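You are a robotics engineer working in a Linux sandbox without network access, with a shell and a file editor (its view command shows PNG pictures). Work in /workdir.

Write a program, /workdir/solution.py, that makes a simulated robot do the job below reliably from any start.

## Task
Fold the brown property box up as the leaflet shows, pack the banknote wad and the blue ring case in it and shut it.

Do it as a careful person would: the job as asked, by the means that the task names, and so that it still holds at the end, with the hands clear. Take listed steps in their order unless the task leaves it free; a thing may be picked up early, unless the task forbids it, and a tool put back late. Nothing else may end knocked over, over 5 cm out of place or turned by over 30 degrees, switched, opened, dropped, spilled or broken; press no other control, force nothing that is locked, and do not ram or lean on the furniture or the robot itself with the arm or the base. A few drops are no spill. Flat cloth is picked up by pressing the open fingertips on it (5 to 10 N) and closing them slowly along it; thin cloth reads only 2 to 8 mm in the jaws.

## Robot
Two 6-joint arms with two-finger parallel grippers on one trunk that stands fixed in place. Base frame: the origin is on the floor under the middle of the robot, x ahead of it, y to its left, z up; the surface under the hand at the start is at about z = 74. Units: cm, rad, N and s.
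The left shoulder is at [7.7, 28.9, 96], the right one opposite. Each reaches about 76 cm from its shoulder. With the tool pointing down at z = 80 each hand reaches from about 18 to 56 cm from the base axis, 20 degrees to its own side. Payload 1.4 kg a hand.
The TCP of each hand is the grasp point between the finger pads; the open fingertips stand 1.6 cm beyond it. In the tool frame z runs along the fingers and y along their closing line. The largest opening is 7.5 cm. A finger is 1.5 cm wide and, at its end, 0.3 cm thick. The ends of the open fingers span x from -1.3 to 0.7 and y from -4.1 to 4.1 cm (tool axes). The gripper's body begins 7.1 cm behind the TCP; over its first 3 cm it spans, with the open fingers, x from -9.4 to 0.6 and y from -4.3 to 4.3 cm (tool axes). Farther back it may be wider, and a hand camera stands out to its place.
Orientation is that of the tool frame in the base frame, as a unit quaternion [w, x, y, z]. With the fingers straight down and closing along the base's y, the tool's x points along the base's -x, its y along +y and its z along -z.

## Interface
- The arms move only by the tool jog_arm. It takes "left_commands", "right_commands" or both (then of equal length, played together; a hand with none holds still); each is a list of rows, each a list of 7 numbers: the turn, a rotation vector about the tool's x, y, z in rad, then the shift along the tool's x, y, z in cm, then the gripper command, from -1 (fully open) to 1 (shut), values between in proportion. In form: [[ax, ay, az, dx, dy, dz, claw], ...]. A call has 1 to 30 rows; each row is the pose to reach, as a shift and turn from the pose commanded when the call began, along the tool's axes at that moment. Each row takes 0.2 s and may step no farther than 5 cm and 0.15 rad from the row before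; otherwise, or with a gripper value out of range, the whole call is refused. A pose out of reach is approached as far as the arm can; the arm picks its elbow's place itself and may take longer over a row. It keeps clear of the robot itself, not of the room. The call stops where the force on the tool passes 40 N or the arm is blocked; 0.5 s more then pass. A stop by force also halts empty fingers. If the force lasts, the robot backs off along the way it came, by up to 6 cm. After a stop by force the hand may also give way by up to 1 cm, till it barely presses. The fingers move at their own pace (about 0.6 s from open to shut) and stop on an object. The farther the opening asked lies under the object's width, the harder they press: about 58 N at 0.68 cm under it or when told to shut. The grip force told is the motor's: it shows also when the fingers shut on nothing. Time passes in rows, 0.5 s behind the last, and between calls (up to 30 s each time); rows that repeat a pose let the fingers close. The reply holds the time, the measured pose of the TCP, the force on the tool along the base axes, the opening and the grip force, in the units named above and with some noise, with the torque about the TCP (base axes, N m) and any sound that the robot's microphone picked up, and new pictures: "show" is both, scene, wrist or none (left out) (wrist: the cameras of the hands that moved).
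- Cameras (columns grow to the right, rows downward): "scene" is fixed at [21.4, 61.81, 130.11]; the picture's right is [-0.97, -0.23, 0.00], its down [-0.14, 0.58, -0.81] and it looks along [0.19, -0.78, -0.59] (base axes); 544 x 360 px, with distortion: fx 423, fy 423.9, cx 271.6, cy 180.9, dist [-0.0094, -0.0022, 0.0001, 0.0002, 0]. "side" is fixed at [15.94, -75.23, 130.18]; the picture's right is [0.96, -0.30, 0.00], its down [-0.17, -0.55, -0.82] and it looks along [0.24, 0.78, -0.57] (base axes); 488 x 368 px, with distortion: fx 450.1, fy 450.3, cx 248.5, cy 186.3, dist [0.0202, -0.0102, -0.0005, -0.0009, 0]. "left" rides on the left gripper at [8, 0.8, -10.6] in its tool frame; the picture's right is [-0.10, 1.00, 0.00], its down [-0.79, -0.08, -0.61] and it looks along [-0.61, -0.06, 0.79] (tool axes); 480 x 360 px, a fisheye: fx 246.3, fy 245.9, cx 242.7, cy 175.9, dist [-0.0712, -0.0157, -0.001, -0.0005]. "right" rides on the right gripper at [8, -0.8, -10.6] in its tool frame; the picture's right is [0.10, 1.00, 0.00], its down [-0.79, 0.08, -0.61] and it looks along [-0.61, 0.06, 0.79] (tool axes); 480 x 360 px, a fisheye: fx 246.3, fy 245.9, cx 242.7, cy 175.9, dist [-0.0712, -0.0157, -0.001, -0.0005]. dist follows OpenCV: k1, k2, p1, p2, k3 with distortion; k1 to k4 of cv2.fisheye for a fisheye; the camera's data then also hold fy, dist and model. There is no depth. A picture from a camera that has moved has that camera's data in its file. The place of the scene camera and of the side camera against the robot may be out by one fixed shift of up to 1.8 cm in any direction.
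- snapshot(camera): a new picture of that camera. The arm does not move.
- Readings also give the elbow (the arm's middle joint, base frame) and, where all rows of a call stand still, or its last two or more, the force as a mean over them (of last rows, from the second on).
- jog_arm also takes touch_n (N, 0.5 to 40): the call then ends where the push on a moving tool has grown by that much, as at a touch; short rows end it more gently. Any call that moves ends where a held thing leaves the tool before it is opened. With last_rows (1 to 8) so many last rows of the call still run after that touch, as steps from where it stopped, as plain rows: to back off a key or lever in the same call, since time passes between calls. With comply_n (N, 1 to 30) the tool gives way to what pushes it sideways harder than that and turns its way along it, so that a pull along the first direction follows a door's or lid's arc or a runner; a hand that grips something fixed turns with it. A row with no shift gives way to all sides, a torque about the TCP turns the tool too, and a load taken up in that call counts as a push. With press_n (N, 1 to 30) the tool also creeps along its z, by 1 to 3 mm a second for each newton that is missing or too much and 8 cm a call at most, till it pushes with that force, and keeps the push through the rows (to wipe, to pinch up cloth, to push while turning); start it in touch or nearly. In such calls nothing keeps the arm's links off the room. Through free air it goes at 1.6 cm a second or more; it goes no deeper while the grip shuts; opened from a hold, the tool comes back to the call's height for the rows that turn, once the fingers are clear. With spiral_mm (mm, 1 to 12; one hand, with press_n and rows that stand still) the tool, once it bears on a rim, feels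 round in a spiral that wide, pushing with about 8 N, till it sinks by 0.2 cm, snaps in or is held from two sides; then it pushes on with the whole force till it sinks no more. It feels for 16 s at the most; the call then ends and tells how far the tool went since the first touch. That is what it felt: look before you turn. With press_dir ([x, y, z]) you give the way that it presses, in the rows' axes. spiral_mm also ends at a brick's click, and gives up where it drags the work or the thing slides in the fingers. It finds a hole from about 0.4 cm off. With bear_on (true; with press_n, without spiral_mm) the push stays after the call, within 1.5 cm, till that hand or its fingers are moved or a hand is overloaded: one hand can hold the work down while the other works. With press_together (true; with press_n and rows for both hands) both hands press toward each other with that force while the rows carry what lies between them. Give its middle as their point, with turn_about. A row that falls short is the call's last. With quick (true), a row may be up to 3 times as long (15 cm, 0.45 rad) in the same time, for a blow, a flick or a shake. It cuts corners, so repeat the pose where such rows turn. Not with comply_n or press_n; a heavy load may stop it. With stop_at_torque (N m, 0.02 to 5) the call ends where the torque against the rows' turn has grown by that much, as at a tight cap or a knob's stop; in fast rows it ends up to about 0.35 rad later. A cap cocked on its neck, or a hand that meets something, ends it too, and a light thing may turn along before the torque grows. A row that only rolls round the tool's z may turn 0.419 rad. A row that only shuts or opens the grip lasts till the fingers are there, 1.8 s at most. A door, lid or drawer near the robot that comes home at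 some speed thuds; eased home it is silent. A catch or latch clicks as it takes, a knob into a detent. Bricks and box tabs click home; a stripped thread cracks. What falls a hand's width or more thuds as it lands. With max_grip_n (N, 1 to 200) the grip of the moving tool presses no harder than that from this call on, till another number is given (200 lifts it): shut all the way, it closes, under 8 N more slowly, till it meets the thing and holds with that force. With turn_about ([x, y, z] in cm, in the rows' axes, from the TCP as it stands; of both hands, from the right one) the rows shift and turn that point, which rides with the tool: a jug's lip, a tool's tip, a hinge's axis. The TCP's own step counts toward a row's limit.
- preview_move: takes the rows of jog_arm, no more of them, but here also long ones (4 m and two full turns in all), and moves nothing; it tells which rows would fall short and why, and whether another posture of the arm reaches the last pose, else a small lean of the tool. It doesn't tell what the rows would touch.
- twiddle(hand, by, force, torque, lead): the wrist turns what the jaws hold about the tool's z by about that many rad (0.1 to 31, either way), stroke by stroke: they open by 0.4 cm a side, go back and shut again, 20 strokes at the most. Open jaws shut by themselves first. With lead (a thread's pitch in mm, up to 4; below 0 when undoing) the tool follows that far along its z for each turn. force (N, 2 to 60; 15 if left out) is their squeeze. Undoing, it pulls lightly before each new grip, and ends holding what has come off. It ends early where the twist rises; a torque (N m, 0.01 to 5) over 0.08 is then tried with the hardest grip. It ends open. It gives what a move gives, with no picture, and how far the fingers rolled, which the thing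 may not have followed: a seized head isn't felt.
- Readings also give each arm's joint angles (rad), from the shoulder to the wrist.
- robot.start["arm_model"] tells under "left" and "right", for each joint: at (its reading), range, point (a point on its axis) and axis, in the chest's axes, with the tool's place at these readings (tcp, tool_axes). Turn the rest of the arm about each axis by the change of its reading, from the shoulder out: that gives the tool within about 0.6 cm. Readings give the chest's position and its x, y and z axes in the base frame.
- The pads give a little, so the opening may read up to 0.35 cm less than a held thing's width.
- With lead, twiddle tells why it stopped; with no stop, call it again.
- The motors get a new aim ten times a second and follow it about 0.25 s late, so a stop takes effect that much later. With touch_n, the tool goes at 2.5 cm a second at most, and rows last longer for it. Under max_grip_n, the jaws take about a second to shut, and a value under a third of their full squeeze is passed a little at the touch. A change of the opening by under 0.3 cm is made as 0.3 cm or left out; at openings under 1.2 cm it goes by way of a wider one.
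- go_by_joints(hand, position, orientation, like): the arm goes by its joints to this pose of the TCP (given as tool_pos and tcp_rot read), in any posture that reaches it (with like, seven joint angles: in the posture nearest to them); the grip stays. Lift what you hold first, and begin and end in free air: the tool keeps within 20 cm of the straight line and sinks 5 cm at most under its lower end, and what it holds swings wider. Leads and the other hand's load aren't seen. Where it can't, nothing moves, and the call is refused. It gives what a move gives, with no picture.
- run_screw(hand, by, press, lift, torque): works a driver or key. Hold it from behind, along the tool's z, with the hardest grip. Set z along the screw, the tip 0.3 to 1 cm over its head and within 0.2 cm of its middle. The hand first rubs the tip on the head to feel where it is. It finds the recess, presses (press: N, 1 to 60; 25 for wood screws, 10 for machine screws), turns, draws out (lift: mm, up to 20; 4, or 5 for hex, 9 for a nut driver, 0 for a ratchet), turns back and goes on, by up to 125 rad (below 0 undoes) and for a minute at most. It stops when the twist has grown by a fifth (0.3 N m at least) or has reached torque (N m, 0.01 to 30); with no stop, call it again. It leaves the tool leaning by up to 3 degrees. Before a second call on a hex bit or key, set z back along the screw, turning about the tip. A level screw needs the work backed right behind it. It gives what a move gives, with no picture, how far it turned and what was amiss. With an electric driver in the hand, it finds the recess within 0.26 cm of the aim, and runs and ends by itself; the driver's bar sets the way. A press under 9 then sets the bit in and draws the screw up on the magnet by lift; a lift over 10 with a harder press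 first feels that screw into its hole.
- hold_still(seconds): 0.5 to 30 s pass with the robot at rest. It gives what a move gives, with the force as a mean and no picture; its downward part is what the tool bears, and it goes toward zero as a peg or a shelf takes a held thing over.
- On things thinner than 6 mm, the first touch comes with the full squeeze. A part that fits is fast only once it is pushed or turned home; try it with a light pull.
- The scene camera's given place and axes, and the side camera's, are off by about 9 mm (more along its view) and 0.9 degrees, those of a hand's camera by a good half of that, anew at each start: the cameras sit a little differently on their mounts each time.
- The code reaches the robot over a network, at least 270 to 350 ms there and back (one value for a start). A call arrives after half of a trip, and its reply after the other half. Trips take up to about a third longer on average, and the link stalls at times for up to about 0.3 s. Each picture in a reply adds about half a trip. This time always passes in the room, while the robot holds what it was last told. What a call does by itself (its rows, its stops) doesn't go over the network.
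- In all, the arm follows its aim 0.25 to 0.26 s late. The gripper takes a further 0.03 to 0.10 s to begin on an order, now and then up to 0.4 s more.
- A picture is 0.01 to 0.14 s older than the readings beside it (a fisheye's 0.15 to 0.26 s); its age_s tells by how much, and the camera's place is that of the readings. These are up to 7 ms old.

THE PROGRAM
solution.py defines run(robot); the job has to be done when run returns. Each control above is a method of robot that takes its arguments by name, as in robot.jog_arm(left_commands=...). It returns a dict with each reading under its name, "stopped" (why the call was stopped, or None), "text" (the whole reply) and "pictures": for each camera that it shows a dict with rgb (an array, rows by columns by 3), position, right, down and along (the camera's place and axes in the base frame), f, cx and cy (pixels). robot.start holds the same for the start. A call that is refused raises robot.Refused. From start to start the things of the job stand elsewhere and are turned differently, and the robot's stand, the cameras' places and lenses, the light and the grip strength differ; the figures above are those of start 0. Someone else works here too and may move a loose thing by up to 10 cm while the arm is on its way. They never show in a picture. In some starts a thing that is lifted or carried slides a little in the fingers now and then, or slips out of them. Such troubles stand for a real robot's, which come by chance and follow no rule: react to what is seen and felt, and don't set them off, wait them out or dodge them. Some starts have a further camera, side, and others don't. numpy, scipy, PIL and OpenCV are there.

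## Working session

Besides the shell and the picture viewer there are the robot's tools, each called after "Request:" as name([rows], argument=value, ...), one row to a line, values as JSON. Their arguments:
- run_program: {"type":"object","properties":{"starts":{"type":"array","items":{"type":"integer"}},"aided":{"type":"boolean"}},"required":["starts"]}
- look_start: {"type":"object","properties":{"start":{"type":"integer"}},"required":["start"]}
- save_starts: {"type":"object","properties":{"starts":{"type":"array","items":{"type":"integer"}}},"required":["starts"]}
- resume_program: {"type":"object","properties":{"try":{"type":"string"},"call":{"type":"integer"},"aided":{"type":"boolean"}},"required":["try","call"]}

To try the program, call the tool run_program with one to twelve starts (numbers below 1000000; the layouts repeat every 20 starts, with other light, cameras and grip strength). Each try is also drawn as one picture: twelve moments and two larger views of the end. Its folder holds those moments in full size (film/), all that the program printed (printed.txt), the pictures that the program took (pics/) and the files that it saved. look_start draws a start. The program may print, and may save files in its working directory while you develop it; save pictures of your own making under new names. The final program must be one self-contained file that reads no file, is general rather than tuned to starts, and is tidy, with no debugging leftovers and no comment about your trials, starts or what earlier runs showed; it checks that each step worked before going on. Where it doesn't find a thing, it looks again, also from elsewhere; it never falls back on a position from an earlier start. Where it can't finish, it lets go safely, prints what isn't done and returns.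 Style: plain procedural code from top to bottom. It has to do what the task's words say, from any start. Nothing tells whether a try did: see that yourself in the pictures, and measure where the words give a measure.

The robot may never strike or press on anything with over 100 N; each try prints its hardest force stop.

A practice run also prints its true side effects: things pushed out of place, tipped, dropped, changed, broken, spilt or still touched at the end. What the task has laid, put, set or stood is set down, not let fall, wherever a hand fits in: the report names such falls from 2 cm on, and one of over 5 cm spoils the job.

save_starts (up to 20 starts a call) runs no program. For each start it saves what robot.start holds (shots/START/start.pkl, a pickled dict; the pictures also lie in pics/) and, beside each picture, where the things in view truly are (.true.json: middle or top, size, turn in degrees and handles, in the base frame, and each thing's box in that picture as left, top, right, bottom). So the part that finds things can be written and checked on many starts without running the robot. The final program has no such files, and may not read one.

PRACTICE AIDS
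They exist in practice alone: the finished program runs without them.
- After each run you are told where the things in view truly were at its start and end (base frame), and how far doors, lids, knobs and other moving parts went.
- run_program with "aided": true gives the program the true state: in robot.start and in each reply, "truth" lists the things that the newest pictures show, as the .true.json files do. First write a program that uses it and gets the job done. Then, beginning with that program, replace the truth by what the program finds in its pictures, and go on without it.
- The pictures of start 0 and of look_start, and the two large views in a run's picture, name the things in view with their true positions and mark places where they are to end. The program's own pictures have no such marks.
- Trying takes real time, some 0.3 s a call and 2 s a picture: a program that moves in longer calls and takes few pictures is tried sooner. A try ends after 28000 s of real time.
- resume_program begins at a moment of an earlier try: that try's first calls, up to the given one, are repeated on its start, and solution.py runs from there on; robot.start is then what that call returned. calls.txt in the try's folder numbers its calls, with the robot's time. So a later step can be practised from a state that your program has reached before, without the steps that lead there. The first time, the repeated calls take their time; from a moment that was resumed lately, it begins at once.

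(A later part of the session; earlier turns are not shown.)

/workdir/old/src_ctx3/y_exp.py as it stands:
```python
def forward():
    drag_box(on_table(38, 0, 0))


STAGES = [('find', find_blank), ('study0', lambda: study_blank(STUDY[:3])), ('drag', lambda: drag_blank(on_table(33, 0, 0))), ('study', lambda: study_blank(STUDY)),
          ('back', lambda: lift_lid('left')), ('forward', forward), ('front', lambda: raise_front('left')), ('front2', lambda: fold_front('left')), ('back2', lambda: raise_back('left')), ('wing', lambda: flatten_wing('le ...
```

```bash
cd /workdir && cat src/d_steps.py
```

```text
# ---------------------------------------------------------------- hand poses

def grip(h, camera, lean, pitch=0.0, yaw=0.0):
    """Fingers down with the camera 'in' (over the box), 'out' or 'near' (toward the robot); then the hand
    leans out to its own side, is pitched toward the robot and yawed toward it, all in degrees."""
    s = SIDE[h]
    R = aim(-EZ, {'in': -s * EY, 'out': s * EY, 'near': -EX}[camera])
    leaning, pitching = turn(EX, -s * lean), turn(EY, -pitch)
    return turn(EZ, s * yaw) @ (leaning @ pitching if camera == 'near' else pitching @ leaning) @ R


def spot(h, u, v, z):
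    """A point of the box frame, with v counted toward the hand's own side."""
    return np.array([u, SIDE[h] * v, z], float)


def wanted(h):
    """The hand's last waypoint in the box frame: point, orientation, opening."""
    p, R, gap, _ = S['want'][h]
    return apply(inv(S['box']), p), S['box'][:3, :3].T @ R, gap


def anchor(h):
    """Goes on from where the fingertips have really got to."""
    S['want'][h] = (apply(S['box'], tip(h)),) + S['want'][h][1:]
    return tip(h)


def pin(h, u, v, R, gap=0, force=18, above=3):
    """Holds the card down on the table with the fingertips."""
    p = spot(h, u, v, CARD)
    travel(h, at(p + above * EZ, R, gap))
    go({h: landing(p, R, gap, force)}, step=2)


def rise(*hands, height=7):
    ways = {}
    for h in hands:
        p, R, gap = wanted(h)
        ways[h] = [at(p, R, gap), at(p + 0.5 * EZ, R, gap), at(p + height * EZ, R, gap)]
    go(ways, step=2, rest=0)


# ---------------------------------------------------------------- laying the blank out

# Fingertip point, way of the fingers and side of the camera, for the left hand.
STUDY = np.array([[(2, 8, 15), (0.1, -0.1, -1), (-0.3, 1, 0)],
                  [(6, 0, 11), (0.45, -0.1, -1), (-1, 0, 0)],
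                  [(3, 2, 7), (0.1, -0.8, -1), (-1, 0, 0)],
                  [(6, 10, 7), (0.3, -1, -0.9), (-0.3, -1, 0)],
                  [(-6, 3, 7), (-0.25, -0.3, -1), (0, 1, 0)],
                  [(8, 4, 7), (0.5, -0.4, -1), (0.3, 1, 0)],
                  [(0, 15, 7), (0.0, 0.2, -1), (-1, 0, 0)]])


def drag_blank(goal):
    """Brings the blank to where both hands can work on it."""
    for _ in range(3):
        off = place_of(inv(goal) @ S['box'])
        if np.hypot(*off[:2]) < 1.2 and abs(off[2]) < 3:
            return
        points = {h: spot(h, 1, 11, CARD) for h in HANDS}
        turns = {h: S['box'][:3, :3].T @ grip(h, 'out', 25, yaw=40) for h in HANDS}
        swing({h: [at(points[h] + 7 * EZ, turns[h])] for h in HANDS}, rest=0)
        go({h: landing(points[h], turns[h], 0, 5) for h in HANDS}, step=2)
        slide(goal, 5)
        S['places'].append(place_of(goal))
        rise(*HANDS)
        swing({h: [at(spot(h, 2, 12, 14), grip(h, 'out', 10, yaw=20), OPEN)] for h in HANDS}, rest=2)
        if not any([add_view(view, rough=True) for view in look(*HANDS)]):
            raise Failed('the flat box was lost from view')
        calibrate()
    raise Failed('the flat box could not be slid into reach')


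# ---------------------------------------------------------------- folding

def catch_edge(h, R, edge, inward, force):
    """Sets the shut fingertips on the table beside an edge of the card and pushes against that edge."""
    outside = edge - 1.1 * inward
    travel(h, at(outside + 2.5 * EZ, R))
    go({h: landing(outside, R, 0, 3)})
    p = anchor(h)
    go({h: [at(p, R, 0, -EZ), at(p + 0.8 * inward, R, 0, 2 * inward - EZ)]}, step=0.3)
    for push in (3, force):
        if np.linalg.norm(anchor(h) - edge) > 2:
            return None
        go(braced(h, [at(tip(h), R, 0, push * inward - 2 * EZ)]))
    return anchor(h)


def raise_back(h):
    """Pushes the back wall over almost flat, from where it springs back upright."""
    def point(a, r):
        return at(lid_point(h, a, r, 6.5), grip(h, 'near', np.interp(a, [15, 40, 90, 145], [70, 78, 75, 62]), np.interp(a, [35, 90], [20, 0])))
    o = OTHER[h]
    pin(o, 0, 16.5, grip(o, 'out', 41), 7, 18)
    travel(h, at(spot(h, 17, 14, 1.8), grip(h, 'near', 70, 20)))
    go({h: [point(9, 12)]}); rep('under', h)
    for a, r in ((25, 11), (45, 9.5), (65, 8), (90, 7), (120, 5.5), (145, 4.5), (160, 4.2), (170, 4.2)):
        go({h: [point(a, r)]}); rep(f'f [{a}]')
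    p, R, _ = wanted(h)
    go({h: [at(p, R, 0, -3 * EZ)]}); rep('press', h)
    go({h: [at(lid_point(h, a, r, 6.5), R) for a, r in ((160, 4.2), (120, 4.2), (90, 4.2), (60, 4.2), (30, 5.5))]}, step=0.6)
    go({h: [at(spot(h, 10, 16, 4), R)]}, step=2)
    see_box('scene', 'side', h, o)
    expect('back', 65, 95)
    flatten_wing(h)


def lowest(R):
    """How far the shut fingertips reach under the point between them."""
    return max(-0.6 * R[2, 0], 0.5 * R[2, 0]) + 0.27 * abs(R[2, 1])


def landing(p, R, gap, force):
    """Waypoints that set the fingertips down on the point p, and only then press."""
    p = p + (lowest(R) - 0.2) * EZ
    return [at(p + EZ, R, gap), at(p + 0.4 * EZ, R, gap), at(p, R, gap), at(p, R, gap), at(p, R, gap, -force * EZ)]


def slide(goal, force):
    """Slides the box to its goal under the fingertips of both hands, which press on it."""
    start, end = place_of(S['box']), place_of(goal)
    held = {h: anchor(h) for h in HANDS}
    pulls = {h: force * (0.5 * unit(apply(goal, p) - apply(S['box'], p)) - EZ) for h, p in held.items()}
    places = [on_table(*(start + s * (end - start))) for s in (0, 0.25, 0.5, 0.75, 1)]
    go({h: [(apply(B, held[h]), S['want'][h][1], 0.0, pulls[h]) for B in places] for h in HANDS})
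    S['box'] = goal
    for _ in range(4):
        lags = {h: goal[:3, :3] @ (held[h] - tip(h)) * [1, 1, 0] for h in HANDS}
        rep(f'lags {lags}')
        if max(np.linalg.norm(lag) for lag in lags.values()) < 0.25:
            break
        go({h: [(S['want'][h][0] + lags[h],) + S['want'][h][1:]] for h in HANDS})
    go({h: [at(tip(h), wanted(h)[1], 0, -force * EZ)] for h in HANDS}, rest=0)


def drag_box(goal):
    """Slides the half-folded box to a new place by its side flaps."""
    points = {h: spot(h, -2, 11.5, CARD) for h in HANDS}
    turns = {h: grip(h, 'out', 25, yaw=20) for h in HANDS}
    for h in HANDS:
        travel(h, at(points[h] + 3 * EZ, turns[h]))
    go({h: landing(points[h], turns[h], 0, 5) for h in HANDS}, step=2)
    slide(goal, 5)
    rise(*HANDS, height=3)
    see_box()


def braced(h, points):
    """Ways for both hands, by which the holding hand pushes back as hard as this one pushes."""
    p, R, gap, push = S['want'][OTHER[h]]
    return {h: points, OTHER[h]: [(p, R, gap, push * EZ - 0.7 * point[3] * [1, 1, 0]) for point in points]}


def follow(h, points, limit=3.0):
    """Pushes along the waypoints, aiming beyond each by what the fingertips fell short before."""
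    lead = np.zeros(3)
    for p, *rest in points:
        go({h: [at(p + lead, *rest)]})
        lead = lead + 0.7 * (p - tip(h))
        rep(f'f {p} err {tip(h) - p}')
        lead *= min(1, limit / np.linalg.norm(lead))
        if np.linalg.norm(felt(h)) > 14:
            raise Failed('the card jammed')


def fold_ear(h, end):
    """end is 1 for the back ear, -1 for the front one."""
    name = 'back' if end > 0 else 'front'
    crease = spot(h, end * (DEEP + 0.2), EAR, 2.0 if end > 0 else 1.6)
    first = S['fold'][f'{h} {name} ear'] - 30

    def point(a, more=0):
        if end > 0:
            R = grip(h, 'near', *(np.interp(a, [20, 90, 140], ends) for ends in ((60, 55, 42), (0, 5, 35), (0, 25, 42))))
        else:
            R = grip(h, 'out', np.interp(a, [40, 150], [35, 40]), np.interp(a, [40, 150], [8, -10]))
        r = np.interp(a, [40, 90], [3.6, 3.3]) + more
        return crease + r * spot(h, -end * np.sin(np.radians(a)), np.cos(np.radians(a)), 0), R
    travel(h, at(*point(first, 2)))
    go({h: [at(*point(a)) for a in (first, -30, -10, 15) if a >= first]})
    follow(h, [point(a) for a in (40, 65, 90, 115, 135, 150, 162, 168)], 2)
    look('scene', 'side', h)
    go({h: [at(*point(a)) for a in (140, 110, 80, 60)] + [at(*point(50, 2.5))]})
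    see_box(h)
    expect(f'{h} {name} ear', 80, 110)


def side_point(h, centre, radius, a):
    return spot(h, 0, centre[0] + radius * np.cos(np.radians(a)), centre[1] + radius * np.sin(np.radians(a)))


def jaws(h, inner, outer):
    """The waypoint that puts the two fingertips at these places (v, z)."""
    (v, z), (dv, dz) = np.add(inner, outer) / 2, np.subtract(outer, inner)
    return spot(h, 0, v, z), grip(h, 'near', np.degrees(np.arctan2(-dz, dv)), 30), np.hypot(dv, dz)


def roll_side(h):
    o = OTHER[h]
    R = grip(h, 'near', 70, 0)
    travel(h, at(spot(h, 10, 12, 4), R))
    go({h: [at(spot(h, u, 6.5, 4), R) for u in (8, 5.3)]}); rep('nudged', h)
    go({h: [at(spot(h, 8, 6.5, 4), R), at(spot(h, 10, 14, 4), R)]}, step=0.6); rep('left')
    R = grip(h, 'near', 55, 28)
    travel(h, at(spot(h, 0, 22, 1.5), R))
    held = on_front(o, 88, 0, push=2)
    T = S['box'] @ hinge(spot(o, 0, WIDE, 0), SIDE[h] * EX, np.radians(8)) @ inv(S['box'])
    go({o: [held, at(*held, base=T)]}); rep('tilted', o)
    go({h: [at(spot(h, 0, 20, 0.6), R), at(spot(h, 0, 17.3, 0.6), R), at(spot(h, 0, 17.3, 2), R)]}); rep('under', h)
    go({o: [held, on_front(o, 89, 0, push=14)]}); rep('down', o)
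    follow(h, [(side_point(h, (WIDE + 0.3, 0), 8.5, a), R) for a in (25, 40, 55, 70, 85, 95)], 4)
    look('scene', 'side')
    follow(h, [(side_point(h, (WIDE - 0.1, HIGH + 0.5), 3.5, a), grip(h, 'near', np.interp(a, [110, 190], [50, 15]), 30)) for a in (120, 140, 160, 175, 190)], 4)
    look('scene', 'side', h)
    follow(h, [jaws(h, *pair) for pair in [((5, 4.9), (12, 5.6)), ((5, 4.9), (11.5, 3.2)), ((5, 4.8), (8.9, 3.2)), ((5.2, 3.8), (8.8, 3)),
                                         ((5.7, 2.9), (8.7, 2.6)), ((6.4, 2.2), (8.7, 2.1)), ((7.2, 1.7), (8.7, 1.7)), ((7.8, 1.5), (8.7, 1.5)), ((8.15, 1.5), (8.55, 1.5))]], 4)
    look('scene', 'side', h, o)
    go({h: [at(*jaws(h, (7, 1.5), (10, 1.5)))]}); rep('open')
    go({h: [at(*jaws(h, (5, 3), (12, 3))), at(*jaws(h, (5, 12), (12, 12)))]})
    see_box('scene', 'side', h, o)


def hold_floor(h):
    pin(h, 0, 3, grip(h, 'out', 38, 10, 15), 0, 16, above=6)


def expect(name, low, high):
    if not low <= S['fold'][name] <= high:
        raise Failed(f'{name} {S["fold"][name]}')


def flatten_wing(h):
    lid = panel_poses(S['fold'])['lid']

    def point(a, r, gap):
        Q = lid[:3, :3] @ turn(EY, 90) @ turn(SIDE[h] * EZ, a)
        return at(apply(lid, spot(h, 15, WING, 0)) + Q @ spot(h, 0, r, 0), Q @ grip(h, 'out', 30), gap)
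    bent = S['fold'][h + ' wing']
    travel(h, point(bent, 6, 4))
    go({h: [point(bent, 2.7, 4), point(bent, 2.7, 0)]}, rest=2); rep('pinched')
    go({h: [point(a, 2.7, 0) for a in (0, -15)]}); rep('turned')
    go({h: [point(a, 2.7, 0) for a in (-27,)]}); rep('turned')
    go({h: [point(-15, 2.7, 0), point(-5, 2.7, 0), point(-5, 2.7, 4), point(-5, 2.7, 4), point(-5, 7, 4)]})
    see_box(h)
    expect(h + ' wing', -20, 8)


def pry_wing(h):
    """Bends a wing of the lid up off the table, by pushing on its edge and lifting that by friction."""
    o = OTHER[h]
    edge, inward = spot(h, 15.7, 12, 0), spot(h, 0, -1, 0)
    travel(h, home(h))
    pin(o, 14.5, 5, grip(o, 'out', 40, 10), 6, 16)
    see_box()
    for _ in range(8):
        p = catch_edge(h, grip(h, 'near', -3, 20), edge, inward, 6)
        go({h: [at(p + z * EZ, grip(h, 'near', lean, 20), 0, 6 * inward + lift * EZ)
                for lean, z, lift in ((8, 0.1, -0.5), (14, 1.0, 0.7), (20, 1.7, 0.5))]}, step=0.4)
        holding = felt(h) @ inward > 1.5
        rep(f'pry {p - edge} {tip(h) - p} {felt(h)}')
        R = wanted(h)[1]
        go(braced(h, [at(tip(h), R), at(edge - 2 * inward + 2.5 * EZ, R)]))
        if holding:
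            break
    rise(o, height=3)
    see_box('scene', 'side', h, o)
    expect(h + ' wing', 12, 45)


def lid_point(h, a, r, v):
    return spot(h, DEEP, v, 0) + turn(-EY, a) @ [r, 0, 0]


def lift_lid(h):
    """Takes the raised wing in the jaws and lifts the lid by it, so that the back crease breaks."""
    def point(lid, gap, reach=2.8, bent=27):
        T = panel_poses({**S['fold'], 'back': lid, 'lid': 0, h + ' wing': bent})[h + ' wing']
        return at(apply(T, spot(h, 15.6, WING + reach, CARD / 2)), turn(-EY, lid) @ grip(h, 'near', 62, 5), gap)
    o = OTHER[h]
    pin(o, -1, 4, grip(o, 'out', 40, 5), 4, 16)
    R = grip(h, 'near', 62, 5)
    travel(h, at(spot(h, 15.6, 14, 2.5), R, 2.6))
    go({h: [at(spot(h, 15.6, v, 1.4), R, gap) for v, gap in ((12.5, 2.6), (9.9, 2.6))]}); rep('round', h)
    go({h: [point(0, 0)]}, rest=3); rep('pinched', h)
    go({h: [point(a, 0) for a in (15, 30, 45, 62)]}); rep('up', h)
    go({h: [point(45, 0), point(28, 0), point(28, 3), point(28, 3), point(28, 3, 7)]})
    rise(o, height=3)
    see_box('scene', 'side', h, o)
    expect('back', 18, 60)


def on_front(h, angle, gap, tilt=0, reach=2.4, push=0):
    """The waypoint with the jaws round the front wall, which stands at this angle to the table while the floor
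    is tilted up about the back crease."""
    crease = DEEP * EX + turn(EY, tilt) @ spot(h, -2 * DEEP, 4, CARD / 2)
    return at(crease + turn(EY, angle) @ [-reach, 0, 0], grip(h, 'out', 35, 90 - angle), gap, -push * EZ)


def raise_front(h):
    """Tips the box on its back, takes the front wall that then stands up, and bends it while setting the box down."""
    o = OTHER[h]
    R = grip(o, 'out', 35, 20)
    travel(h, home(h))
    travel(o, at(lid_point(o, 110, 11, 5), R))
    go({o: [at(lid_point(o, a, 11, 5), R) for a in (90, 70, 50, 30)]}, step=0.6, rest=4)
    travel(o, at(spot(o, 12, 18, 10), grip(o, 'out', 30), OPEN))
    see_box('scene', 'side', o)
    tilt = S['fold']['floor']
    travel(h, on_front(h, tilt, 6, tilt, 8))
    look(h)
    go({h: [on_front(h, tilt, 6, tilt), on_front(h, tilt, 0, tilt)]}, rest=3); rep('pinched', h)
    go({h: [on_front(h, 62, 0, 62), on_front(h, 62, 0, 62, push=4), on_front(h, 90, 0, 50, push=4)]}); rep('bent', h)
    go({h: [on_front(h, 90, 0, a, push=2) for a in (35, 17, 0)]})
    S['box'] = on_table(37, 0, 0)
    go({h: [on_front(h, 85, 0, push=1), on_front(h, 80, 0), on_front(h, 80, 0, push=12)]}); rep('down', h)
    see_box('scene', 'side', h, o)


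def hold_front(h, angle):
    """Takes the front wall in the jaws, stands it at the angle and holds the box down by it."""
    now = S['fold']['front']
    travel(h, on_front(h, now, 4.5, reach=7.5))
    look(h)
    go({h: [on_front(h, now, 4.5), on_front(h, now, 0)]}, rest=3); rep('pinched', h)
    o = OTHER[h]
    if S['want'][o][3].any():
        go({o: [on_front(o, now, 0), on_front(o, now, 3), on_front(o, now, 3), on_front(o, now, 3, reach=8)]})
    go({h: [on_front(h, (now + angle) / 2, 0), on_front(h, angle, 0), on_front(h, angle, 0, push=12)]})
    see_box('scene', 'side', h, o)


def fold_ears(h):
    if S['fold'][h + ' wing'] > 5:
        flatten_wing(h)
    fold_ear(h, 1)
    fold_ear(h, -1)


def on_lid(h, angle, gap, out=0, push=0):
    """The waypoint with the jaws round the lid and one of its wings, or so far out from there."""
    R = grip(h, 'out', 60, angle - 90)
    return at(lid_point(h, angle, 9.5, 6.8) - out * R[:, 2], R, gap, -push * EZ)


def let_go(h, gap=3, out=7):
    p, R, shut = wanted(h)
    go({h: [at(p, R, shut), at(p, R, gap), at(p, R, gap), at(p - out * R[:, 2], R, gap)]}, step=1.5)


def fold_back_ear(h):
    o = OTHER[h]
    now = S['fold']['back']
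    travel(o, on_lid(o, now, 5, 8))
    go({o: [on_lid(o, now, 5), on_lid(o, now, 0)]}, rest=3); rep('pinched', o)
    if gap_of(h) > 3:
        rise(h, height=3)
    else:
        let_go(h)
    go({o: [on_lid(o, 84, 0), on_lid(o, 84, 0, push=10)]})
    see_box('scene', 'side', h, o)
    fold_ear(h, 1)
    if h == 'left':
        let_go(o)
        see_box('scene', 'side', h, o)
```

```bash
cd /workdir && cat src/c_see.py src/y_exp.py src/z_dbg.py
```

```text
# ---------------------------------------------------------------- the box

CARD = 0.15
DEEP, WIDE, HIGH = 4.86, 8.58, 5.0  # half depth, half width and height of the box
EAR, WING = 8.35, 7.8  # v of the creases of the ears and the lid's wings
LID = 9.47


def both_halves(half):
    return half + [(u, -v) for u, v in half[::-1] if v]


def list_panels():
    """name: (parent, point on the crease, its axis, outline), all on the flat blank."""
    panels = {
        'floor': (None, (DEEP, 0), EY, both_halves([(-DEEP, WIDE), (DEEP, WIDE)])),
        'front': ('floor', (-DEEP, 0), EY, both_halves([(-8.8, 0), (-9.1, 0.7), (-9.86, 1), (-9.86, EAR), (-DEEP, EAR)])),
        'back': ('floor', (DEEP, 0), -EY, both_halves([(DEEP, EAR), (9.86, EAR)])),
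        'lid': ('back', (9.86, 0), -EY, both_halves([(9.86, WING), (19.33, WING)])),
        'tuck': ('lid', (19.33, 0), -EY, both_halves([(19.33, 7.35), (22.2, 7.35), (22.9, 7.15), (23.6, 6.5), (23.85, 5.7)]))}
    ear = [(5.1, EAR), (5.1, 12.4), (5.5, 12.8), (8.1, 12.8), (9.65, 10.2), (9.65, EAR)]
    wing = [(10.1, WING), (10.2, 8.5), (10.9, 9.75), (12.4, 11.05), (14.1, 12.0), (17.38, 12.0), (18.93, WING)]
    for h in HANDS:
        s = SIDE[h]
        for name, parent, v, outline in [
                ('outer', 'floor', WIDE, [(-4.9, WIDE), (-4.9, 13.58), (4.9, 13.58), (4.9, WIDE)]),
                ('top', h + ' outer', 13.58, [(-4.62, 13.58), (-4.62, 14.05), (4.62, 14.05), (4.62, 13.58)]),
                ('inner', h + ' top', 14.05, [(-4.62, 14.05), (-4.33, 18.85), (4.33, 18.85), (4.62, 14.05)]),
                ('front ear', 'front', EAR, [(-u, v) for u, v in ear[::-1]]),
                ('back ear', 'back', EAR, ear),
                ('wing', 'lid', WING, wing)]:
            panels[f'{h} {name}'] = (parent, (0, s * v), s * EX, [(a, s * b) for a, b in outline[::int(s)]])
    return {name: (parent, np.r_[point, CARD / 2], axis, np.c_[outline, np.full(len(outline), CARD / 2)])
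            for name, (parent, point, axis, outline) in panels.items()}


PANELS = list_panels()


def panel_poses(fold):
    poses = {None: np.eye(4)}
    for name, (parent, point, axis, _) in PANELS.items():
        poses[name] = poses[parent] @ hinge(point, axis, np.radians(fold[name]))
    return poses


def rim(outline, spacing=0.4):
    """Points along a closed outline that runs clockwise, and the way it runs there."""
    points, ways = [], []
    for a, b in zip(outline, np.roll(outline, -1, 0)):
        length = np.linalg.norm(b - a)
        if length > 1:
            for s in np.linspace(0.3, length - 0.3, int(length / spacing)):
                points.append(a + s * (b - a) / length)
                ways.append((b - a) / length)
    return np.array(points).reshape(-1, 3), np.array(ways).reshape(-1, 3)


def blank_rim():
    """The rim of the flat blank, where bare table lies beside it."""
    outlines = [panel[3] for panel in PANELS.values()]
    points, ways = (np.vstack(part) for part in zip(*map(rim, outlines)))
    free = [all(cv2.pointPolygonTest(o[:, :2].astype(np.float32), (u, v), False) < 0 for o in outlines)
            for u, v, _ in points + 0.5 * np.cross(EZ, ways)]
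    return points[free] + CARD / 2 * EZ, ways[free]


BLANK_RIM = blank_rim()


# ---------------------------------------------------------------- pictures

def given_pose(picture):
    axes = np.array([picture['right'], picture['down'], picture['along']]).T
    return frame(Rotation.from_matrix(axes).as_matrix(), picture['position'])


def camera_pose(view, error=None, slip=None):
    name = view['name']
    slip = nudge((slip or S['slip'])[name])
    if name not in HANDS:
        return view['given'] @ slip
    return true_pose(name, view['joints'][name], error) @ S['mount'][name] @ slip


def project(view, T, P):
    """Pixels of the points P in a camera at T; far off the picture for points it cannot see."""
    x, y, z = np.moveaxis((np.asarray(P, float) - T[:3, 3]) @ T[:3, :3], -1, 0)
    k = view['dist']
    r = np.hypot(x, y) + 1e-12
    angle = np.arctan2(r, z)
    if view['fisheye']:
        t2 = np.minimum(angle, 1.25) ** 2
        d = angle * (1 + t2 * (k[0] + t2 * (k[1] + t2 * (k[2] + t2 * k[3]))))
    else:
        d = np.tan(np.minimum(angle, 1.4))
        r2 = np.minimum(d * d, 1.0)
        d = d * (1 + r2 * (k[0] + r2 * (k[1] + r2 * k[4])))
    return np.stack([d * x / r, d * y / r], -1) * view['focal'] + view['centre']


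def sample(image, pixels, order=1):
    return map_coordinates(image, [pixels[..., 1], pixels[..., 0]], order=order)


def make_view(name, picture):
    """A picture with its lens, the robot's posture, and its hue where it shows card or wood."""
    rgb = cv2.GaussianBlur(np.asarray(picture['rgb'], np.float32), (0, 0), 0.7)
    red, green, blue = np.moveaxis(rgb, -1, 0)
    warm = (red - blue > 25) & (red - blue > 0.2 * red)
    return dict(name=name, given=given_pose(picture), fisheye=picture.get('model') == 'fisheye',
                dist=np.r_[picture.get('dist', []), np.zeros(5)], centre=np.array([picture['cx'], picture['cy']]),
                focal=np.array([picture['f'], picture.get('fy', picture['f'])]),
                joints={h: joints(h) for h in HANDS}, gaps={h: gap_of(h) for h in HANDS}, rgb=rgb,
                hue=(green - blue) / (np.abs(red - blue) + 3), warm=cv2.erode(warm.astype(np.uint8), np.ones((3, 3))))


def look(*names):
    return [make_view(name, S['robot'].snapshot(camera=name)['pictures'][name]) for name in names]


def fixed_cameras():
    return [name for name in S['slip'] if name not in HANDS]


def unhidden(view):
    """1 where neither hand nor arm can be in the picture."""
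    T = camera_pose(view)
    mask = np.ones(view['hue'].shape, np.uint8)
    for h in HANDS:
        pose, points = true_pose(h, view['joints'][h]), apply(stand(h, S['error'][h]), chain(h, view['joints'][h])[2])
        pieces = [apply(pose, piece) for piece in hand_pieces(h, view['gaps'][h])]
        if h == view['name']:
            pieces = pieces[:-2]
        else:
            ball = corners(*[(-3.2, 3.2)] * 3)
            pieces += [np.vstack([a + ball, b + ball]) for a, b in zip(points[1:4], points[2:5])]
            pieces.append(apply(pose, corners((-1, 8), (-1, 1), (-15, -12))))
        for piece in pieces:
            pixels = project(view, T, piece)
            if ((piece - T[:3, 3]) @ T[:3, 2]).min() > 0.5:
                cv2.fillConvexPoly(mask, cv2.convexHull(pixels.round().astype(np.int32)), 0)
    return cv2.erode(mask, np.ones((7, 7)))


def plan_view(view, image, origin, size, pitch, z=TABLE):
    """The image laid on a level plane; rows run along y, columns along x."""
    x, y = np.meshgrid(origin[0] + pitch * np.arange(size[0]), origin[1] + pitch * np.arange(size[1]))
    pixels = project(view, camera_pose(view), np.stack([x, y, np.full(x.shape, z)], -1))
    return cv2.remap(image.astype(np.float32), pixels.astype(np.float32), None, cv2.INTER_LINEAR)


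# ---------------------------------------------------------------- the flat blank, which also calibrates the arms

AREA = ((0.0, -70.0), (200, 280), 0.5)  # origin, size and pitch of the map on which things are sought


def card_map(view):
    """On the table's plane: up to 1 where the picture shows card, down to -1 where it shows wood."""
    valid = plan_view(view, view['warm'] * unhidden(view), *AREA) > 0.99
    hue = plan_view(view, view['hue'], *AREA)
    valid &= hue > 0.25
    if valid.sum() < 500:
        return np.zeros_like(hue)
    return (np.clip((hue - np.percentile(hue[valid], 45) - 0.07) / 0.05, -1, 1) * valid).astype(np.float32)


def match_blank(card, angles, near=None):
    """The place (x, y, degrees) at which the blank's shape fits the map best, and how well (up to 1)."""
    (x0, y0), _, pitch = AREA
    best = (-np.inf, None)
    for angle in angles:
        shape = np.zeros((121, 121), np.uint8)
        for panel in PANELS.values():
            cv2.fillPoly(shape, [((panel[3] @ turn(EZ, angle).T)[:, :2] / pitch + 60).round().astype(np.int32)], 1)
        ring = cv2.dilate(shape, cv2.getStructuringElement(cv2.MORPH_ELLIPSE, (15, 15))) - shape
        score = cv2.filter2D(card, -1, (shape / shape.sum() - ring / ring.sum()) / 2, borderType=cv2.BORDER_CONSTANT)
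        y, x = np.indices(score.shape) * pitch + np.array([y0, x0])[:, None, None]
        if near is not None:
            score[np.hypot(x - near[0], y - near[1]) > 7] = -np.inf
        k = np.unravel_index(score.argmax(), score.shape)
        if score[k] > best[0]:
            best = (score[k], np.array([x[k], y[k], angle]))
    return best


def rim_edges(view, T, usable, span):
    """For the rim's points: the nearby step from card to wood, the normal in the picture, whether one is found."""
    points, ways = BLANK_RIM
    pixels = project(view, T, points)
    along = unit(project(view, T, points + 0.01 * ways) - pixels)
    normals = np.c_[along[:, 1], -along[:, 0]]
    steps = np.arange(-span - 2, span + 2.1, 0.5)
    lines = pixels[:, None] + steps[None, :, None] * normals[:, None]
    hue = sample(view['hue'], lines)
    drop = (hue[:, :-4] - hue[:, 4:]) * sample(usable, lines, 0)[:, 2:-2]
    i, k = np.arange(len(points)), drop[:, 1:-1].argmax(1) + 1
    before, peak, after = drop[i, k - 1], drop[i, k], drop[i, k + 1]
    found = (peak > 0.03) & (before > 0) & (after > 0) & (hue[i, k + 4] > 0.25)
    shift = steps[k + 2] + 0.25 * np.clip((after - before) / (2 * peak - before - after + 1e-9), -1, 1)
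    return pixels + shift[:, None] * normals, normals, found


def fit_blank(view, T, spans):
    """The camera's pose in the blank's frame, with its weights, or None where the rim is not seen well."""
    usable = cv2.erode(view['warm'], np.ones((3, 3))) * unhidden(view)
    for span in spans:
        edges, normals, found = rim_edges(view, T, usable, span)
        if found.sum() < 60:
            return None

        def misfit(x):
            off = ((project(view, T @ nudge(x), BLANK_RIM[0][found]) - edges[found]) * normals[found]).sum(1)
            return np.r_[off, 0.1 * x]
        fit = least_squares(misfit, np.zeros(6), loss='cauchy', f_scale=span / 5, max_nfev=20)
        T = T @ nudge(fit.x)
    close = np.abs(fit.fun[:-6]) < 1.0
    if close.sum() < 60 or close.mean() < 0.7:
        return None
    spread = 1.5 * np.linalg.inv(fit.jac.T @ fit.jac) + np.diag([0.1] * 3 + [0.05] * 3) ** 2
    return T, np.linalg.cholesky(np.linalg.inv(spread)).T


def note_fingertips(view):
    """Finds the open fingertips, dark against the brightest background that the hand's camera has had."""
    h = view['name']
    bright = S['bright'][h] = np.maximum(S['bright'].get(h, 0), view['rgb'][..., 0])
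    S['tips'][h] = []
    for s in (1, -1):
        point = np.array([0.6, s * 3.9, 1.52])
        x, y = project(view, S['mount'][h], point).round().astype(int)
        patch = cv2.resize(bright[y - 28:y + 28, x - 28:x + 28], None, fx=4, fy=4, interpolation=cv2.INTER_LINEAR)
        dark, light = np.percentile(patch, [2, 70])
        count, labels = cv2.connectedComponents((patch < (dark + light) / 2).astype(np.uint8))
        rows, columns = np.nonzero(labels == np.bincount(labels[-1], minlength=2)[1:].argmax() + 1)
        if count > 1 and dark < 0.65 * light and rows.min() > 8 and np.ptp(columns[rows < rows.min() + 20]) < 48:
            apex = np.array([columns[rows < rows.min() + 6].mean(), rows.min()])
            S['tips'][h].append((point, (apex + 0.5) / 4 - 0.5 + [x - 28, y - 28]))


def calibrate():
    """Fits the arms' errors, the cameras' mounts and the blank's places to all the views of the flat blank."""
    names = list(S['slip'])
    lens = {view['name']: view for view in S['views']}
    spread = np.concatenate([[0.5, 0.6, 0.7, 2.5, 2.5, 2.5, 0.5, 0.5, 0.3, 1, 1, 0.5]] * 2
                            + [[0.35] * 6 if name in HANDS else [0.7] * 3 + [1.2] * 3 for name in names])

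    def unpack(x):
        errors, slips, places = np.split(x, [24, len(spread)])
        return dict(zip(HANDS, errors.reshape(2, 12))), dict(zip(names, slips.reshape(-1, 6))), list(places.reshape(-1, 3))

    def misfit(x):
        error, slip, places = unpack(x)
        parts = [0.7 * x[:len(spread)] / spread]
        for view in S['views']:
            D = inv(on_table(*places[view['place']]) @ view['fit']) @ camera_pose(view, error, slip)
            parts.append(view['weights'] @ np.r_[np.degrees(cv2.Rodrigues(D[:3, :3])[0][:, 0]), D[:3, 3]])
        for h in sorted(set(S['tips']) & set(lens)):
            parts += [(project(lens[h], S['mount'][h] @ nudge(slip[h]), point) - pixel) / 0.7 for point, pixel in S['tips'][h]]
        return np.concatenate(parts)
    x = np.concatenate([S['error'][h] for h in HANDS] + [S['slip'][name] for name in names] + S['places'])
    fit = least_squares(misfit, x, loss='soft_l1', f_scale=2, max_nfev=20, ftol=1e-3)
    postures = {h: posture(h, S['want'][h], joints(h))[0] for h in HANDS}
    S['error'], S['slip'], S['places'] = unpack(fit.x)
    S['box'] = on_table(*S['places'][-1])
    for h in HANDS:
        S['want'][h] = waypoint(true_pose(h, postures[h]), S['want'][h][2])
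    note('calibrate', len(S['views']), np.sqrt(np.mean(fit.fun ** 2)), S['places'][-1], 'tips', fit.fun[-8:] * .7, '\n', S['error']['left'], S['slip']['left'], '\n', S['error']['right'], S['slip']['right'])


def add_view(view, rough=False):
    """Fits the flat blank in a view and keeps the result for calibrate()."""
    place = S['places'][-1]
    scale = 1.0 if view['name'] in HANDS else 0.5
    if view['name'] in HANDS and view['gaps'][view['name']] > OPEN - 0.1:
        note_fingertips(view)
    if rough:
        place = match_blank(card_map(view), place[2] + np.arange(-9, 10, 3), place)[1]
    fit = fit_blank(view, inv(on_table(*place)) @ camera_pose(view), np.maximum(3, scale * np.array([24, 16, 10, 6, 4, 3])))
    if fit:
        kept = {key: value for key, value in view.items() if key not in ('rgb', 'hue', 'warm')}
        S['views'].append(dict(kept, fit=fit[0], weights=fit[1], place=len(S['places']) - 1))
    return bool(fit)


def find_blank():
    """Looks over the table from several places until the blank is found. Gives the views."""
    views = [make_view(name, picture) for name, picture in S['now']['pictures'].items()]
    for x, y, lean in [(30, 20, 0.1), (36, 26, 0.3), (26, 14, 0.0)]:
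        swing({h: [at([x, SIDE[h] * y, TABLE + 21], aim([lean, -0.1 * SIDE[h], -1], [-0.7, SIDE[h], 0]), OPEN, base=np.eye(4))]
               for h in HANDS}, rest=2)
        views += look(*S['slip'])
        cards = np.array([card_map(view) for view in views])
        score, place = match_blank(cards.sum(0) / np.maximum((cards != 0).sum(0), 1).astype(np.float32), range(-180, 180, 5))
        note('blank', score, place)
        S['places'], S['views'] = [place], []
        if score > 0.3 and sum([add_view(view, rough=True) for view in views]) >= 2:
            calibrate()
            return views
    raise Failed('the flat box was not found')


def study_blank(poses):
    """Views the flat blank from several poses of each hand and calibrates on them."""
    for h in HANDS:
        mirror = np.array([1, SIDE[h], 1])
        base = frame(p=S['box'][:3, 3])
        swing({OTHER[h]: [home(OTHER[h])]})
        for p, z, x in poses:
            point = at(p * mirror, aim(z * mirror, x * mirror), OPEN, base=base)
            if reaches(h, point):
                swing({h: [point]}, rest=2)
                seen = add_view(look(h)[0])
                note('study', h, p, seen)
    calibrate()


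def obstacles():
    """Points on the box as it stands."""
    poses = panel_poses(S['fold'])
    return np.vstack([apply(S['box'] @ poses[name], np.vstack([outline, rim(outline, 1.5)[0], outline.mean(0)]))
                      for name, (_, _, _, outline) in PANELS.items()])


STAGES = [('find', find_blank), ('study0', lambda: study_blank(STUDY[:3])), ('drag', lambda: drag_blank(on_table(33, 0, 0))), ('study', lambda: study_blank(STUDY)),
          ('back', lambda: (see_box(), pry_wing('left'))), ('lid', lambda: lift_lid('left')), ('back2', lambda: raise_back('left')),
          ('bear', lambda: fold_back_ear('right')), ('bear2', lambda: fold_back_ear('left')), ('front', lambda: raise_front('left')),
          ('ears', lambda: fold_ear('right', -1)), ('hold2', lambda: hold_front('right', 80)), ('ears2', lambda: fold_ear('left', -1)),
          ('roll', lambda: roll_side('left')), ('hold3', lambda: hold_front('left', 88)), ('roll2', lambda: roll_side('right')), ('pack', None)]
import sys, pickle, io, builtins, base64, zlib, traceback, time
np.set_printoptions(precision=2, suppress=True, linewidth=220)
OUT = io.StringIO()
LOG = []
SHORT = {'front wall': 'front', 'back wall': 'back', 'lid': 'lid', 'tuck flap': 'tuck'}
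for _s in HANDS:
    for _n, _k in (('outer wall', 'outer'), ('wall top', 'top'), ('inner wall', 'inner'), ('front ear', 'front ear'), ('back ear', 'back ear'), ('lid wing', 'wing')):
        SHORT[_s + ' ' + _n] = _s + ' ' + _k
TRUTH = {}
CALL0 = [0]
SHOWN = {}


def print(*a, **k):
    builtins.print(*a, **k, file=OUT)


def note(*a):
    print(f'[{CALL0[0] + len(LOG)}]', *[round(float(x), 2) if isinstance(x, (float, np.floating)) else x for x in a])


def true_fold():
    f = {SHORT[n[19:]]: t for n, t in TRUTH.items() if 'moves' in t}
    out = {k: t['now'] for k, t in f.items()}
    for k, t in f.items():
        if k.endswith('ear') and k.split()[1] not in out and TRUTH.get('brown property box', {}).get('tilt', 9) < 2:
            a = np.array(t['axis']) * SIDE[k.split()[0]]
            out[k.split()[1]] = round(float(np.degrees(np.arctan2(abs(a[2]), np.sign(a[0]) * np.hypot(*a[:2])))), 1)
    return out


def abbr(k):
    return ''.join(w[0] for w in k.split()).upper() if ' ' in k else k


def rep(tag='', *hands):
    b = TRUTH.get('brown property box')
    s = tag
    if b:
        where = f" box {b['centre']} y{b['yaw'] + 90:.0f} t{b['tilt']} "
        s += (where if where != SHOWN.get('box') else ' ') + ' '.join(f'{abbr(k)}={v:.3g}' for k, v in sorted(true_fold().items()) if abs(v - SHOWN.get(k, 0)) > 0.8)
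        SHOWN.update({k: v for k, v in true_fold().items() if abs(v - SHOWN.get(k, 0)) > 0.8}, box=where)
    for h in hands:
        s += f" | {h[0]} tip {tip(h)} err {tip(h) - apply(inv(S['box']), S['want'][h][0])} gap {gap_of(h)}"
    if s.strip() != 'see': note(s)


class Spy:
    def __init__(self, robot):
        self.robot, self.start, self.Refused = robot, robot.start, robot.Refused

    def __getattr__(self, name):
        def call(**k):
            r = getattr(self.robot, name)(**k)
            if r.get('truth'):
                if name != 'snapshot': TRUTH.clear()
                TRUTH.update({t['name']: t for t in r['truth']})
            e = dict({a: b for a, b in r.items() if a != 'pictures'}, call=name, pics=list(r.get('pictures') or {}))
            if e['pics']:
                e['S'] = pickle.dumps({a: ({x: y for x, y in b.items() if x not in ('pictures', 'truth')} if a == 'now' else b) for a, b in S.items() if a not in ('robot', 'bright', 'views', 'heard')})
            LOG.append(e)
            if name != 'snapshot':
                extra = [l for l in r['text'].split('\n') if not l.startswith(('t:', 'left_', 'right_', 'chest', 'stops so far', 'left joints', 'right joints'))]
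                if extra: note('>>', extra)
            return r
        return call


def checkpoint(name):
    st = {a: b for a, b in S.items() if a not in ('robot', 'heard')}
    st['now'] = {a: b for a, b in S['now'].items() if a != 'pictures'}
    if name not in ('find', 'park', 'drag'): st['bright'] = {}
    st['heard'] = ''
    pickle.dump((CALL0[0] + len(LOG), st), open(f'ck_{name}.pkl', 'wb'))
    note('== before', name)


def run(robot):
    spy = Spy(robot)
    TRUTH.update({t['name']: t for t in robot.start.get('truth') or []})
    t0 = time.process_time()
    try:
        if RESUME:
            CALL0[0], st = pickle.loads(zlib.decompress(base64.b64decode(RESUME)))
            S.update(st, robot=spy)
        else:
            begin(spy)
        names = [n for n, _ in STAGES]
        for name, stage in STAGES[names.index(FIRST) if FIRST else 0:]:
            checkpoint(name)
            if name == LAST: break
            stage()
            rep('after ' + name)
    except Exception:
        print(' < '.join(f'{f.name}:{f.lineno}' for f in traceback.extract_tb(sys.exc_info()[2])[:0:-1]), repr(sys.exc_info()[1]))
    finally:
        note('cpu', time.process_time() - t0)
        pickle.dump(LOG, open('log.pkl', 'wb'))
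        open('out.txt', 'w').write(OUT.getvalue())


def true_box():
    b = TRUTH['brown property box']
    a = b['yaw'] + 90
    if b['tilt'] > 10:
        return np.r_[TRUTH['brown property box back wall']['pivot'][:2] - DEEP * S['box'][:2, 0], place_of(S['box'])[2] - S['gauge'][2]]
    A, B = [np.zeros(2)], [b['centre'][:2]]
    for n, p in (('left outer wall', (0, WIDE)), ('right outer wall', (0, -WIDE)), ('front wall', (-DEEP, 0)), ('back wall', (DEEP, 0))):
        if 'brown property box ' + n in TRUTH:
            A.append(p); B.append(TRUTH['brown property box ' + n]['pivot'][:2])
    A, B = np.array(A) @ [1, 1j], np.array(B) @ [1, 1j]
    if len(A) > 2: a = np.clip(np.degrees(np.angle(np.vdot(A - A.mean(), B - B.mean()))), a - .5, a + .5)
    c = B.mean() - np.exp(1j * np.radians(a)) * A.mean()
    return np.array([c.real, c.imag, a])


def see_box(*cameras):
    look(*[c for c in cameras if c in S['slip']])
    S.setdefault('gauge', place_of(S['box']) - true_box())
    S['box'] = on_table(*(true_box() + S['gauge']))
    S['fold'].update(true_fold(), floor=TRUTH['brown property box']['tilt'])
    rep('see')
```

```bash
cd /workdir && cat build.py dry.py dry_stubs.py last.sh tr.py ed.py dev.py mont.py; ls runs | tail -20; ls L/ L/pics | head -60
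```

```text
#!/usr/bin/env python3
# build.py [first] [last] [rundir]  : dev build; resumes from checkpoint 'first' of rundir, stops before 'last'
import sys,glob,base64,zlib,pickle
a=sys.argv[1:]+['-']*3;first,last,run=[None if x=='-' else x for x in a[:3]]
src=''.join(open(f).read() for f in sorted(glob.glob('/workdir/src/*.py')))
res=None
if first:
    f=sorted(glob.glob(f'/workdir/runs/{run or ""}*/ck_{first}.pkl'))[-1];b=open(f,'rb').read();res=base64.b64encode(zlib.compress(b)).decode()
    print('resume',f.split('/')[-2],'call',pickle.loads(b)[0])
open('/workdir/solution.py','w').write(src+f'\nFIRST, LAST, RESUME = {first!r}, {last!r}, {res!r}\n')
compile(src,'s','exec')
#!/usr/bin/env python3
# kinematic dry run of the built solution.py (resumed builds only); optional x y yaw of the box
import sys,collections
G={'__name__':'sol'};exec(compile(open('/workdir/solution.py').read(),'solution.py','exec'),G);np=G['np'];S=G['S']
import builtins
worst={}
def play(paths,**k):
    plans={h:G['commands'](h,p) for h,p in paths.items()}
    q={h:G['joints'](h) for h in G['HANDS']}
    f=sys._getframe(1);tr=[]
    while f.f_code.co_name!='run':
        if f.f_code.co_name not in('go','swing','<lambda>'): tr.append(f'{f.f_code.co_name}:{f.f_lineno}')
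        f=f.f_back
    things=G['obstacles']()
    for row in zip(*paths.values()):
        for h,pt in zip(paths,row):
            q[h],room=G['posture'](h,pt,q[h]);o=G['OTHER'][h]
            c=np.r_[room*10,G['clearances'](h,q[h],pt[2],[G['apply'](G['true_pose'](o,q[o]),G['hand_points'](o,S['want'][o][2])),things[np.linalg.norm(things-pt[0],axis=1)>5]],G['balls'](o,q[o]))]
            key=(h[0],'<'.join(tr[:2]));worst[key]=np.minimum(worst.get(key,c),c)
    for h in paths:
        S['want'][h]=paths[h][-1];S['cmd'][h]=plans[h][-1][0];S['way'][h]=np.zeros(6);S['torque'][h]=np.zeros(6)
        j=np.zeros(7);j[G['LIVE']]=q[h];S['now'][h+'_joint angles']=j;S['now'][h+'_finger_gap']=paths[h][-1][2]
G['play']=play;G['look']=lambda *a:[];G['note']=G['rep']=lambda *a:None
G['true_fold']=lambda:collections.defaultdict(lambda:90.)
def ck(name):
    if len(sys.argv)>3 and not worst: S['box']=G['on_table'](*map(float,sys.argv[1:4]))
G['checkpoint']=ck
exec(open('/workdir/dry_stubs.py').read(),G)
class R: start={};Refused=KeyError
import os;os.chdir('/tmp');G['run'](R)
for k,c in worst.items():
    if c[0]<1 or c[1]<1.2 or c[2]<2 or c[3]<-0.7 or c[4]<1 or c[5]<0.5: builtins.print(k,'room*10,arm,slab,table,hand,box',c)
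builtins.print(G['OUT'].getvalue()[-700:],'dry done')

def see_box(*a,**k):
    n=sys._getframe(1).f_code.co_name
    if n=='raise_front': S['fold'].update({'floor':87} if len(a)==3 else {'floor':0,'front':80})
    if n=='hold_front': S['fold']['front']=sys._getframe(1).f_locals.get('angle')
    if n=='fold_back_ear': S['fold']['back']=84
def expect(name,lo,hi): S['fold'][name]=(lo+hi)/2 if lo!=18 else 26
def felt(h): return np.array([0,-5.*SIDE[h],0])
#!/bin/bash
D=$(ls -d /workdir/runs/* | tail -1); ln -sfn $D /workdir/L; echo $D; grep -v '^$' $D/out.txt | cut -c1-${1:-220}
# tr.py run from to : per call tips in the true box frame, and folds
import sys
from dev import *
import glob
run=sorted(glob.glob(f'/workdir/runs/{sys.argv[1]}*'))[-1]
L=pickle.load(open(run+'/log.pkl','rb'))
cks=sorted((pickle.load(open(f,'rb')) for f in glob.glob(run+'/ck_*.pkl')),key=lambda c:c[0])
c0=cks[0][0];a,b=int(sys.argv[2]),int(sys.argv[3]);hs=[h for h in HANDS if len(sys.argv)<5 or h[0] in sys.argv[4]]
S.update([c for c in cks if c[0]<=a][-1][1]);old={}
for i,e in enumerate(L):
    n=c0+i+1
    if 'S' in e: S.update(pickle.loads(e['S']))
    if a<=n<=b and e['call']!='snapshot':
        S['now']=e;T={t['name']:t for t in e.get('truth') or []}
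        f={''.join(w[0] for w in k[19:].split()).upper():t['now'] for k,t in T.items() if 'moves' in t}
        bx=T.get('brown property box',{})
        print(n,*[f"{h[0]} {tip(h)} g{gap_of(h)} F{np.array(e[h+'_force'])}" for h in hs],bx.get('centre'),bx.get('yaw'),bx.get('tilt'),{k:v for k,v in f.items() if abs(v-old.get(k,0))>.5})
        old.update(f)
def sub(f,*pairs):
    f='/workdir/src/'+f if '/' not in f else f
    s=open(f).read()
    for a,b in zip(pairs[::2],pairs[1::2]):
        assert a in s,(f,a)
        s=s.replace(a,b)
    open(f,'w').write(s)
def func(f,text):
    """replace (or append) top-level functions"""
    import re
    f='/workdir/src/'+f if '/' not in f else f
    s=open(f).read()
    for blk in re.split(r'\n(?=def )','\n'+text.strip())[1:]:
        name=re.match(r'def (\w+)',blk)[1]
        m=re.search(r'^def '+name+r'\(.*?(?=^[^\s)]|\Z)',s,re.S|re.M)
        s=s[:m.start()]+blk.rstrip()+'\n\n\n'+s[m.end():] if m else s.rstrip()+'\n\n\n'+blk.rstrip()+'\n\n\n'
    open(f,'w').write(s)
# offline helpers: from dev import *
import glob as _g, pickle, json, sys
exec(''.join(open(f).read() for f in sorted(_g.glob('/workdir/src/[a-y]*.py'))))
np.set_printoptions(precision=2, suppress=True, linewidth=220)
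def note(*a): print(*a)
def rep(*a): pass
class _R: pass
def boot(s=0):
    r=_R(); r.start=pickle.load(open(f'/workdir/shots/{s}/start.pkl','rb')); begin(r); return r
def margins(h,pt,opt=None,near=0):
    """joint room and clearances (arm, slab, table, hand, box)"""
    q,room=posture(h,pt); opt=opt or home(OTHER[h]);o=posture(OTHER[h],opt)[0];ob=obstacles()
    return np.r_[room,clearances(h,q,pt[2],[apply(tcp(opt),hand_points(OTHER[h],opt[2])),ob[(np.linalg.norm(ob-pt[0],axis=1)>near)&(ob[:,2]>TABLE+.5)|(np.arange(len(ob))==np.linalg.norm(ob-pt[0],axis=1).argmax())]],balls(OTHER[h],o))]
def draw(pts,fold,name=None,sc=9):
    """three orthographic views in the box frame"""
    Bi=inv(S['box']);po=panel_poses({**{k:0 for k in PANELS},**fold});ims=[]
    for a,b in ((-EY,EZ),(EX,EZ),(-EY,EX)):
        im=np.full((36*sc,52*sc,3),255,np.uint8);oy=32*sc if b is EZ else 19*sc
        px=lambda P:np.c_[26*sc+sc*P@a,oy-sc*P@b].round().astype(np.int32)
        for k,p in PANELS.items(): cv2.polylines(im,[px(apply(po[k],p[3]))],True,(0,110,170),1,cv2.LINE_AA)
        for h,pt in pts.items():
            col=(200,0,0) if h=='left' else (0,130,0)
            for pc in hand_pieces(h,pt[2]): cv2.polylines(im,[cv2.convexHull(px(apply(Bi@tcp(pt),pc)))],True,col,1,cv2.LINE_AA)
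            for x in np.c_[balls(h,posture(h,pt)[0])][9:13]: cv2.circle(im,tuple(map(int,px(apply(Bi,x[None,:3]))[0])),int(x[3]*sc),col,1,cv2.LINE_AA)
        if a is EX: cv2.polylines(im,[cv2.convexHull(px(apply(Bi,corners((0,16.7),(0,),(79.8,86.1)))))],True,(0,0,0),1)
        ims.append(im)
    o=np.hstack(ims)
    if name: cv2.imwrite(name,o)
    return o
def load_run(run):
    """the pictures of a dev run as (view, state, truth, file)"""
    L=pickle.load(open(run+'/log.pkl','rb'));fs=sorted(f for f in _g.glob(run+'/pics/*.png') if '/000_' not in f);out=[]
    es=[(e,n) for e in L for n in sorted(e['pics'])]
    for (e,n),f in zip(es,fs[len(fs)-len(es):]):
        assert f.endswith(n+'.png'),(f,n)
        st=pickle.loads(e['S']);S.update(st);c=json.load(open(f[:-3]+'json'));c['rgb']=cv2.imread(f)[...,::-1]
        out.append((make_view(n,c),st,{t['name']:t for t in e.get('truth') or []},f))
    return out
def true_place(T):
    b=T['brown property box'];c=np.array(b['centre'][:2]);a=b['yaw']+90
    l,r=T.get('brown property box left outer wall'),T.get('brown property box right outer wall')
    if l and r: d=np.array(l['pivot'])-r['pivot'];a=np.clip(np.degrees(np.arctan2(-d[0],d[1])),a-.5,a+.5)
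    return np.r_[c,a]
import sys,cv2,numpy as np
# usage: mont.py out cols scale files...
out,cols,sc=sys.argv[1],int(sys.argv[2]),float(sys.argv[3])
ims=[]
for f in sys.argv[4:]:
    crop=None
    if ':' in f:
        f,c=f.split(':');crop=list(map(int,c.split(',')))
    im=cv2.imread(f)
    if crop: im=im[crop[1]:crop[3],crop[0]:crop[2]]
    im=cv2.resize(im,None,fx=sc,fy=sc,interpolation=cv2.INTER_CUBIC if sc>1 else cv2.INTER_AREA)
    cv2.putText(im,f.split('/')[-1][:-4],(3,14),0,0.5,(0,255,255),1)
    ims.append(im)
H=max(i.shape[0] for i in ims);W=max(i.shape[1] for i in ims)
rows=(len(ims)+cols-1)//cols
M=np.zeros((rows*H,cols*W,3),np.uint8)
for k,i in enumerate(ims): M[k//cols*H:k//cols*H+i.shape[0],k%cols*W:k%cols*W+i.shape[1]]=i
cv2.imwrite(out,M)
025_start13
026_start13
027_start13
028_start13
029_start13
030_start13
031_start13
032_start13
033_start13
034_start13
035_start13
036_start13
037_start13
038_start13
039_start13
040_start13
041_start13
042_start13
043_start13
044_start13
L/:
calls.txt
ck_back2.pkl
ck_bear.pkl
ck_bear2.pkl
ck_ears.pkl
ck_ears2.pkl
ck_front.pkl
ck_hold2.pkl
ck_roll.pkl
film
film.png
log.pkl
out.txt
pics
printed.txt
solution.py

L/pics:
123_right.json
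123_right.png
142_scene.json
142_scene.png
143_side.json
143_side.png
144_left.json
144_left.png
145_right.json
145_right.png
152_left.json
152_left.png
158_scene.json
158_scene.png
159_side.json
159_side.png
160_right.json
160_right.png
161_left.json
161_left.png
173_scene.json
173_scene.png
174_side.json
174_side.png
175_right.json
175_right.png
177_right.json
177_right.png
183_scene.json
183_scene.png
184_side.json
184_side.png
185_left.json
185_left.png
186_right.json
186_right.png
198_scene.json
198_scene.png
199_side.json
199_side.png
200_left.json
```

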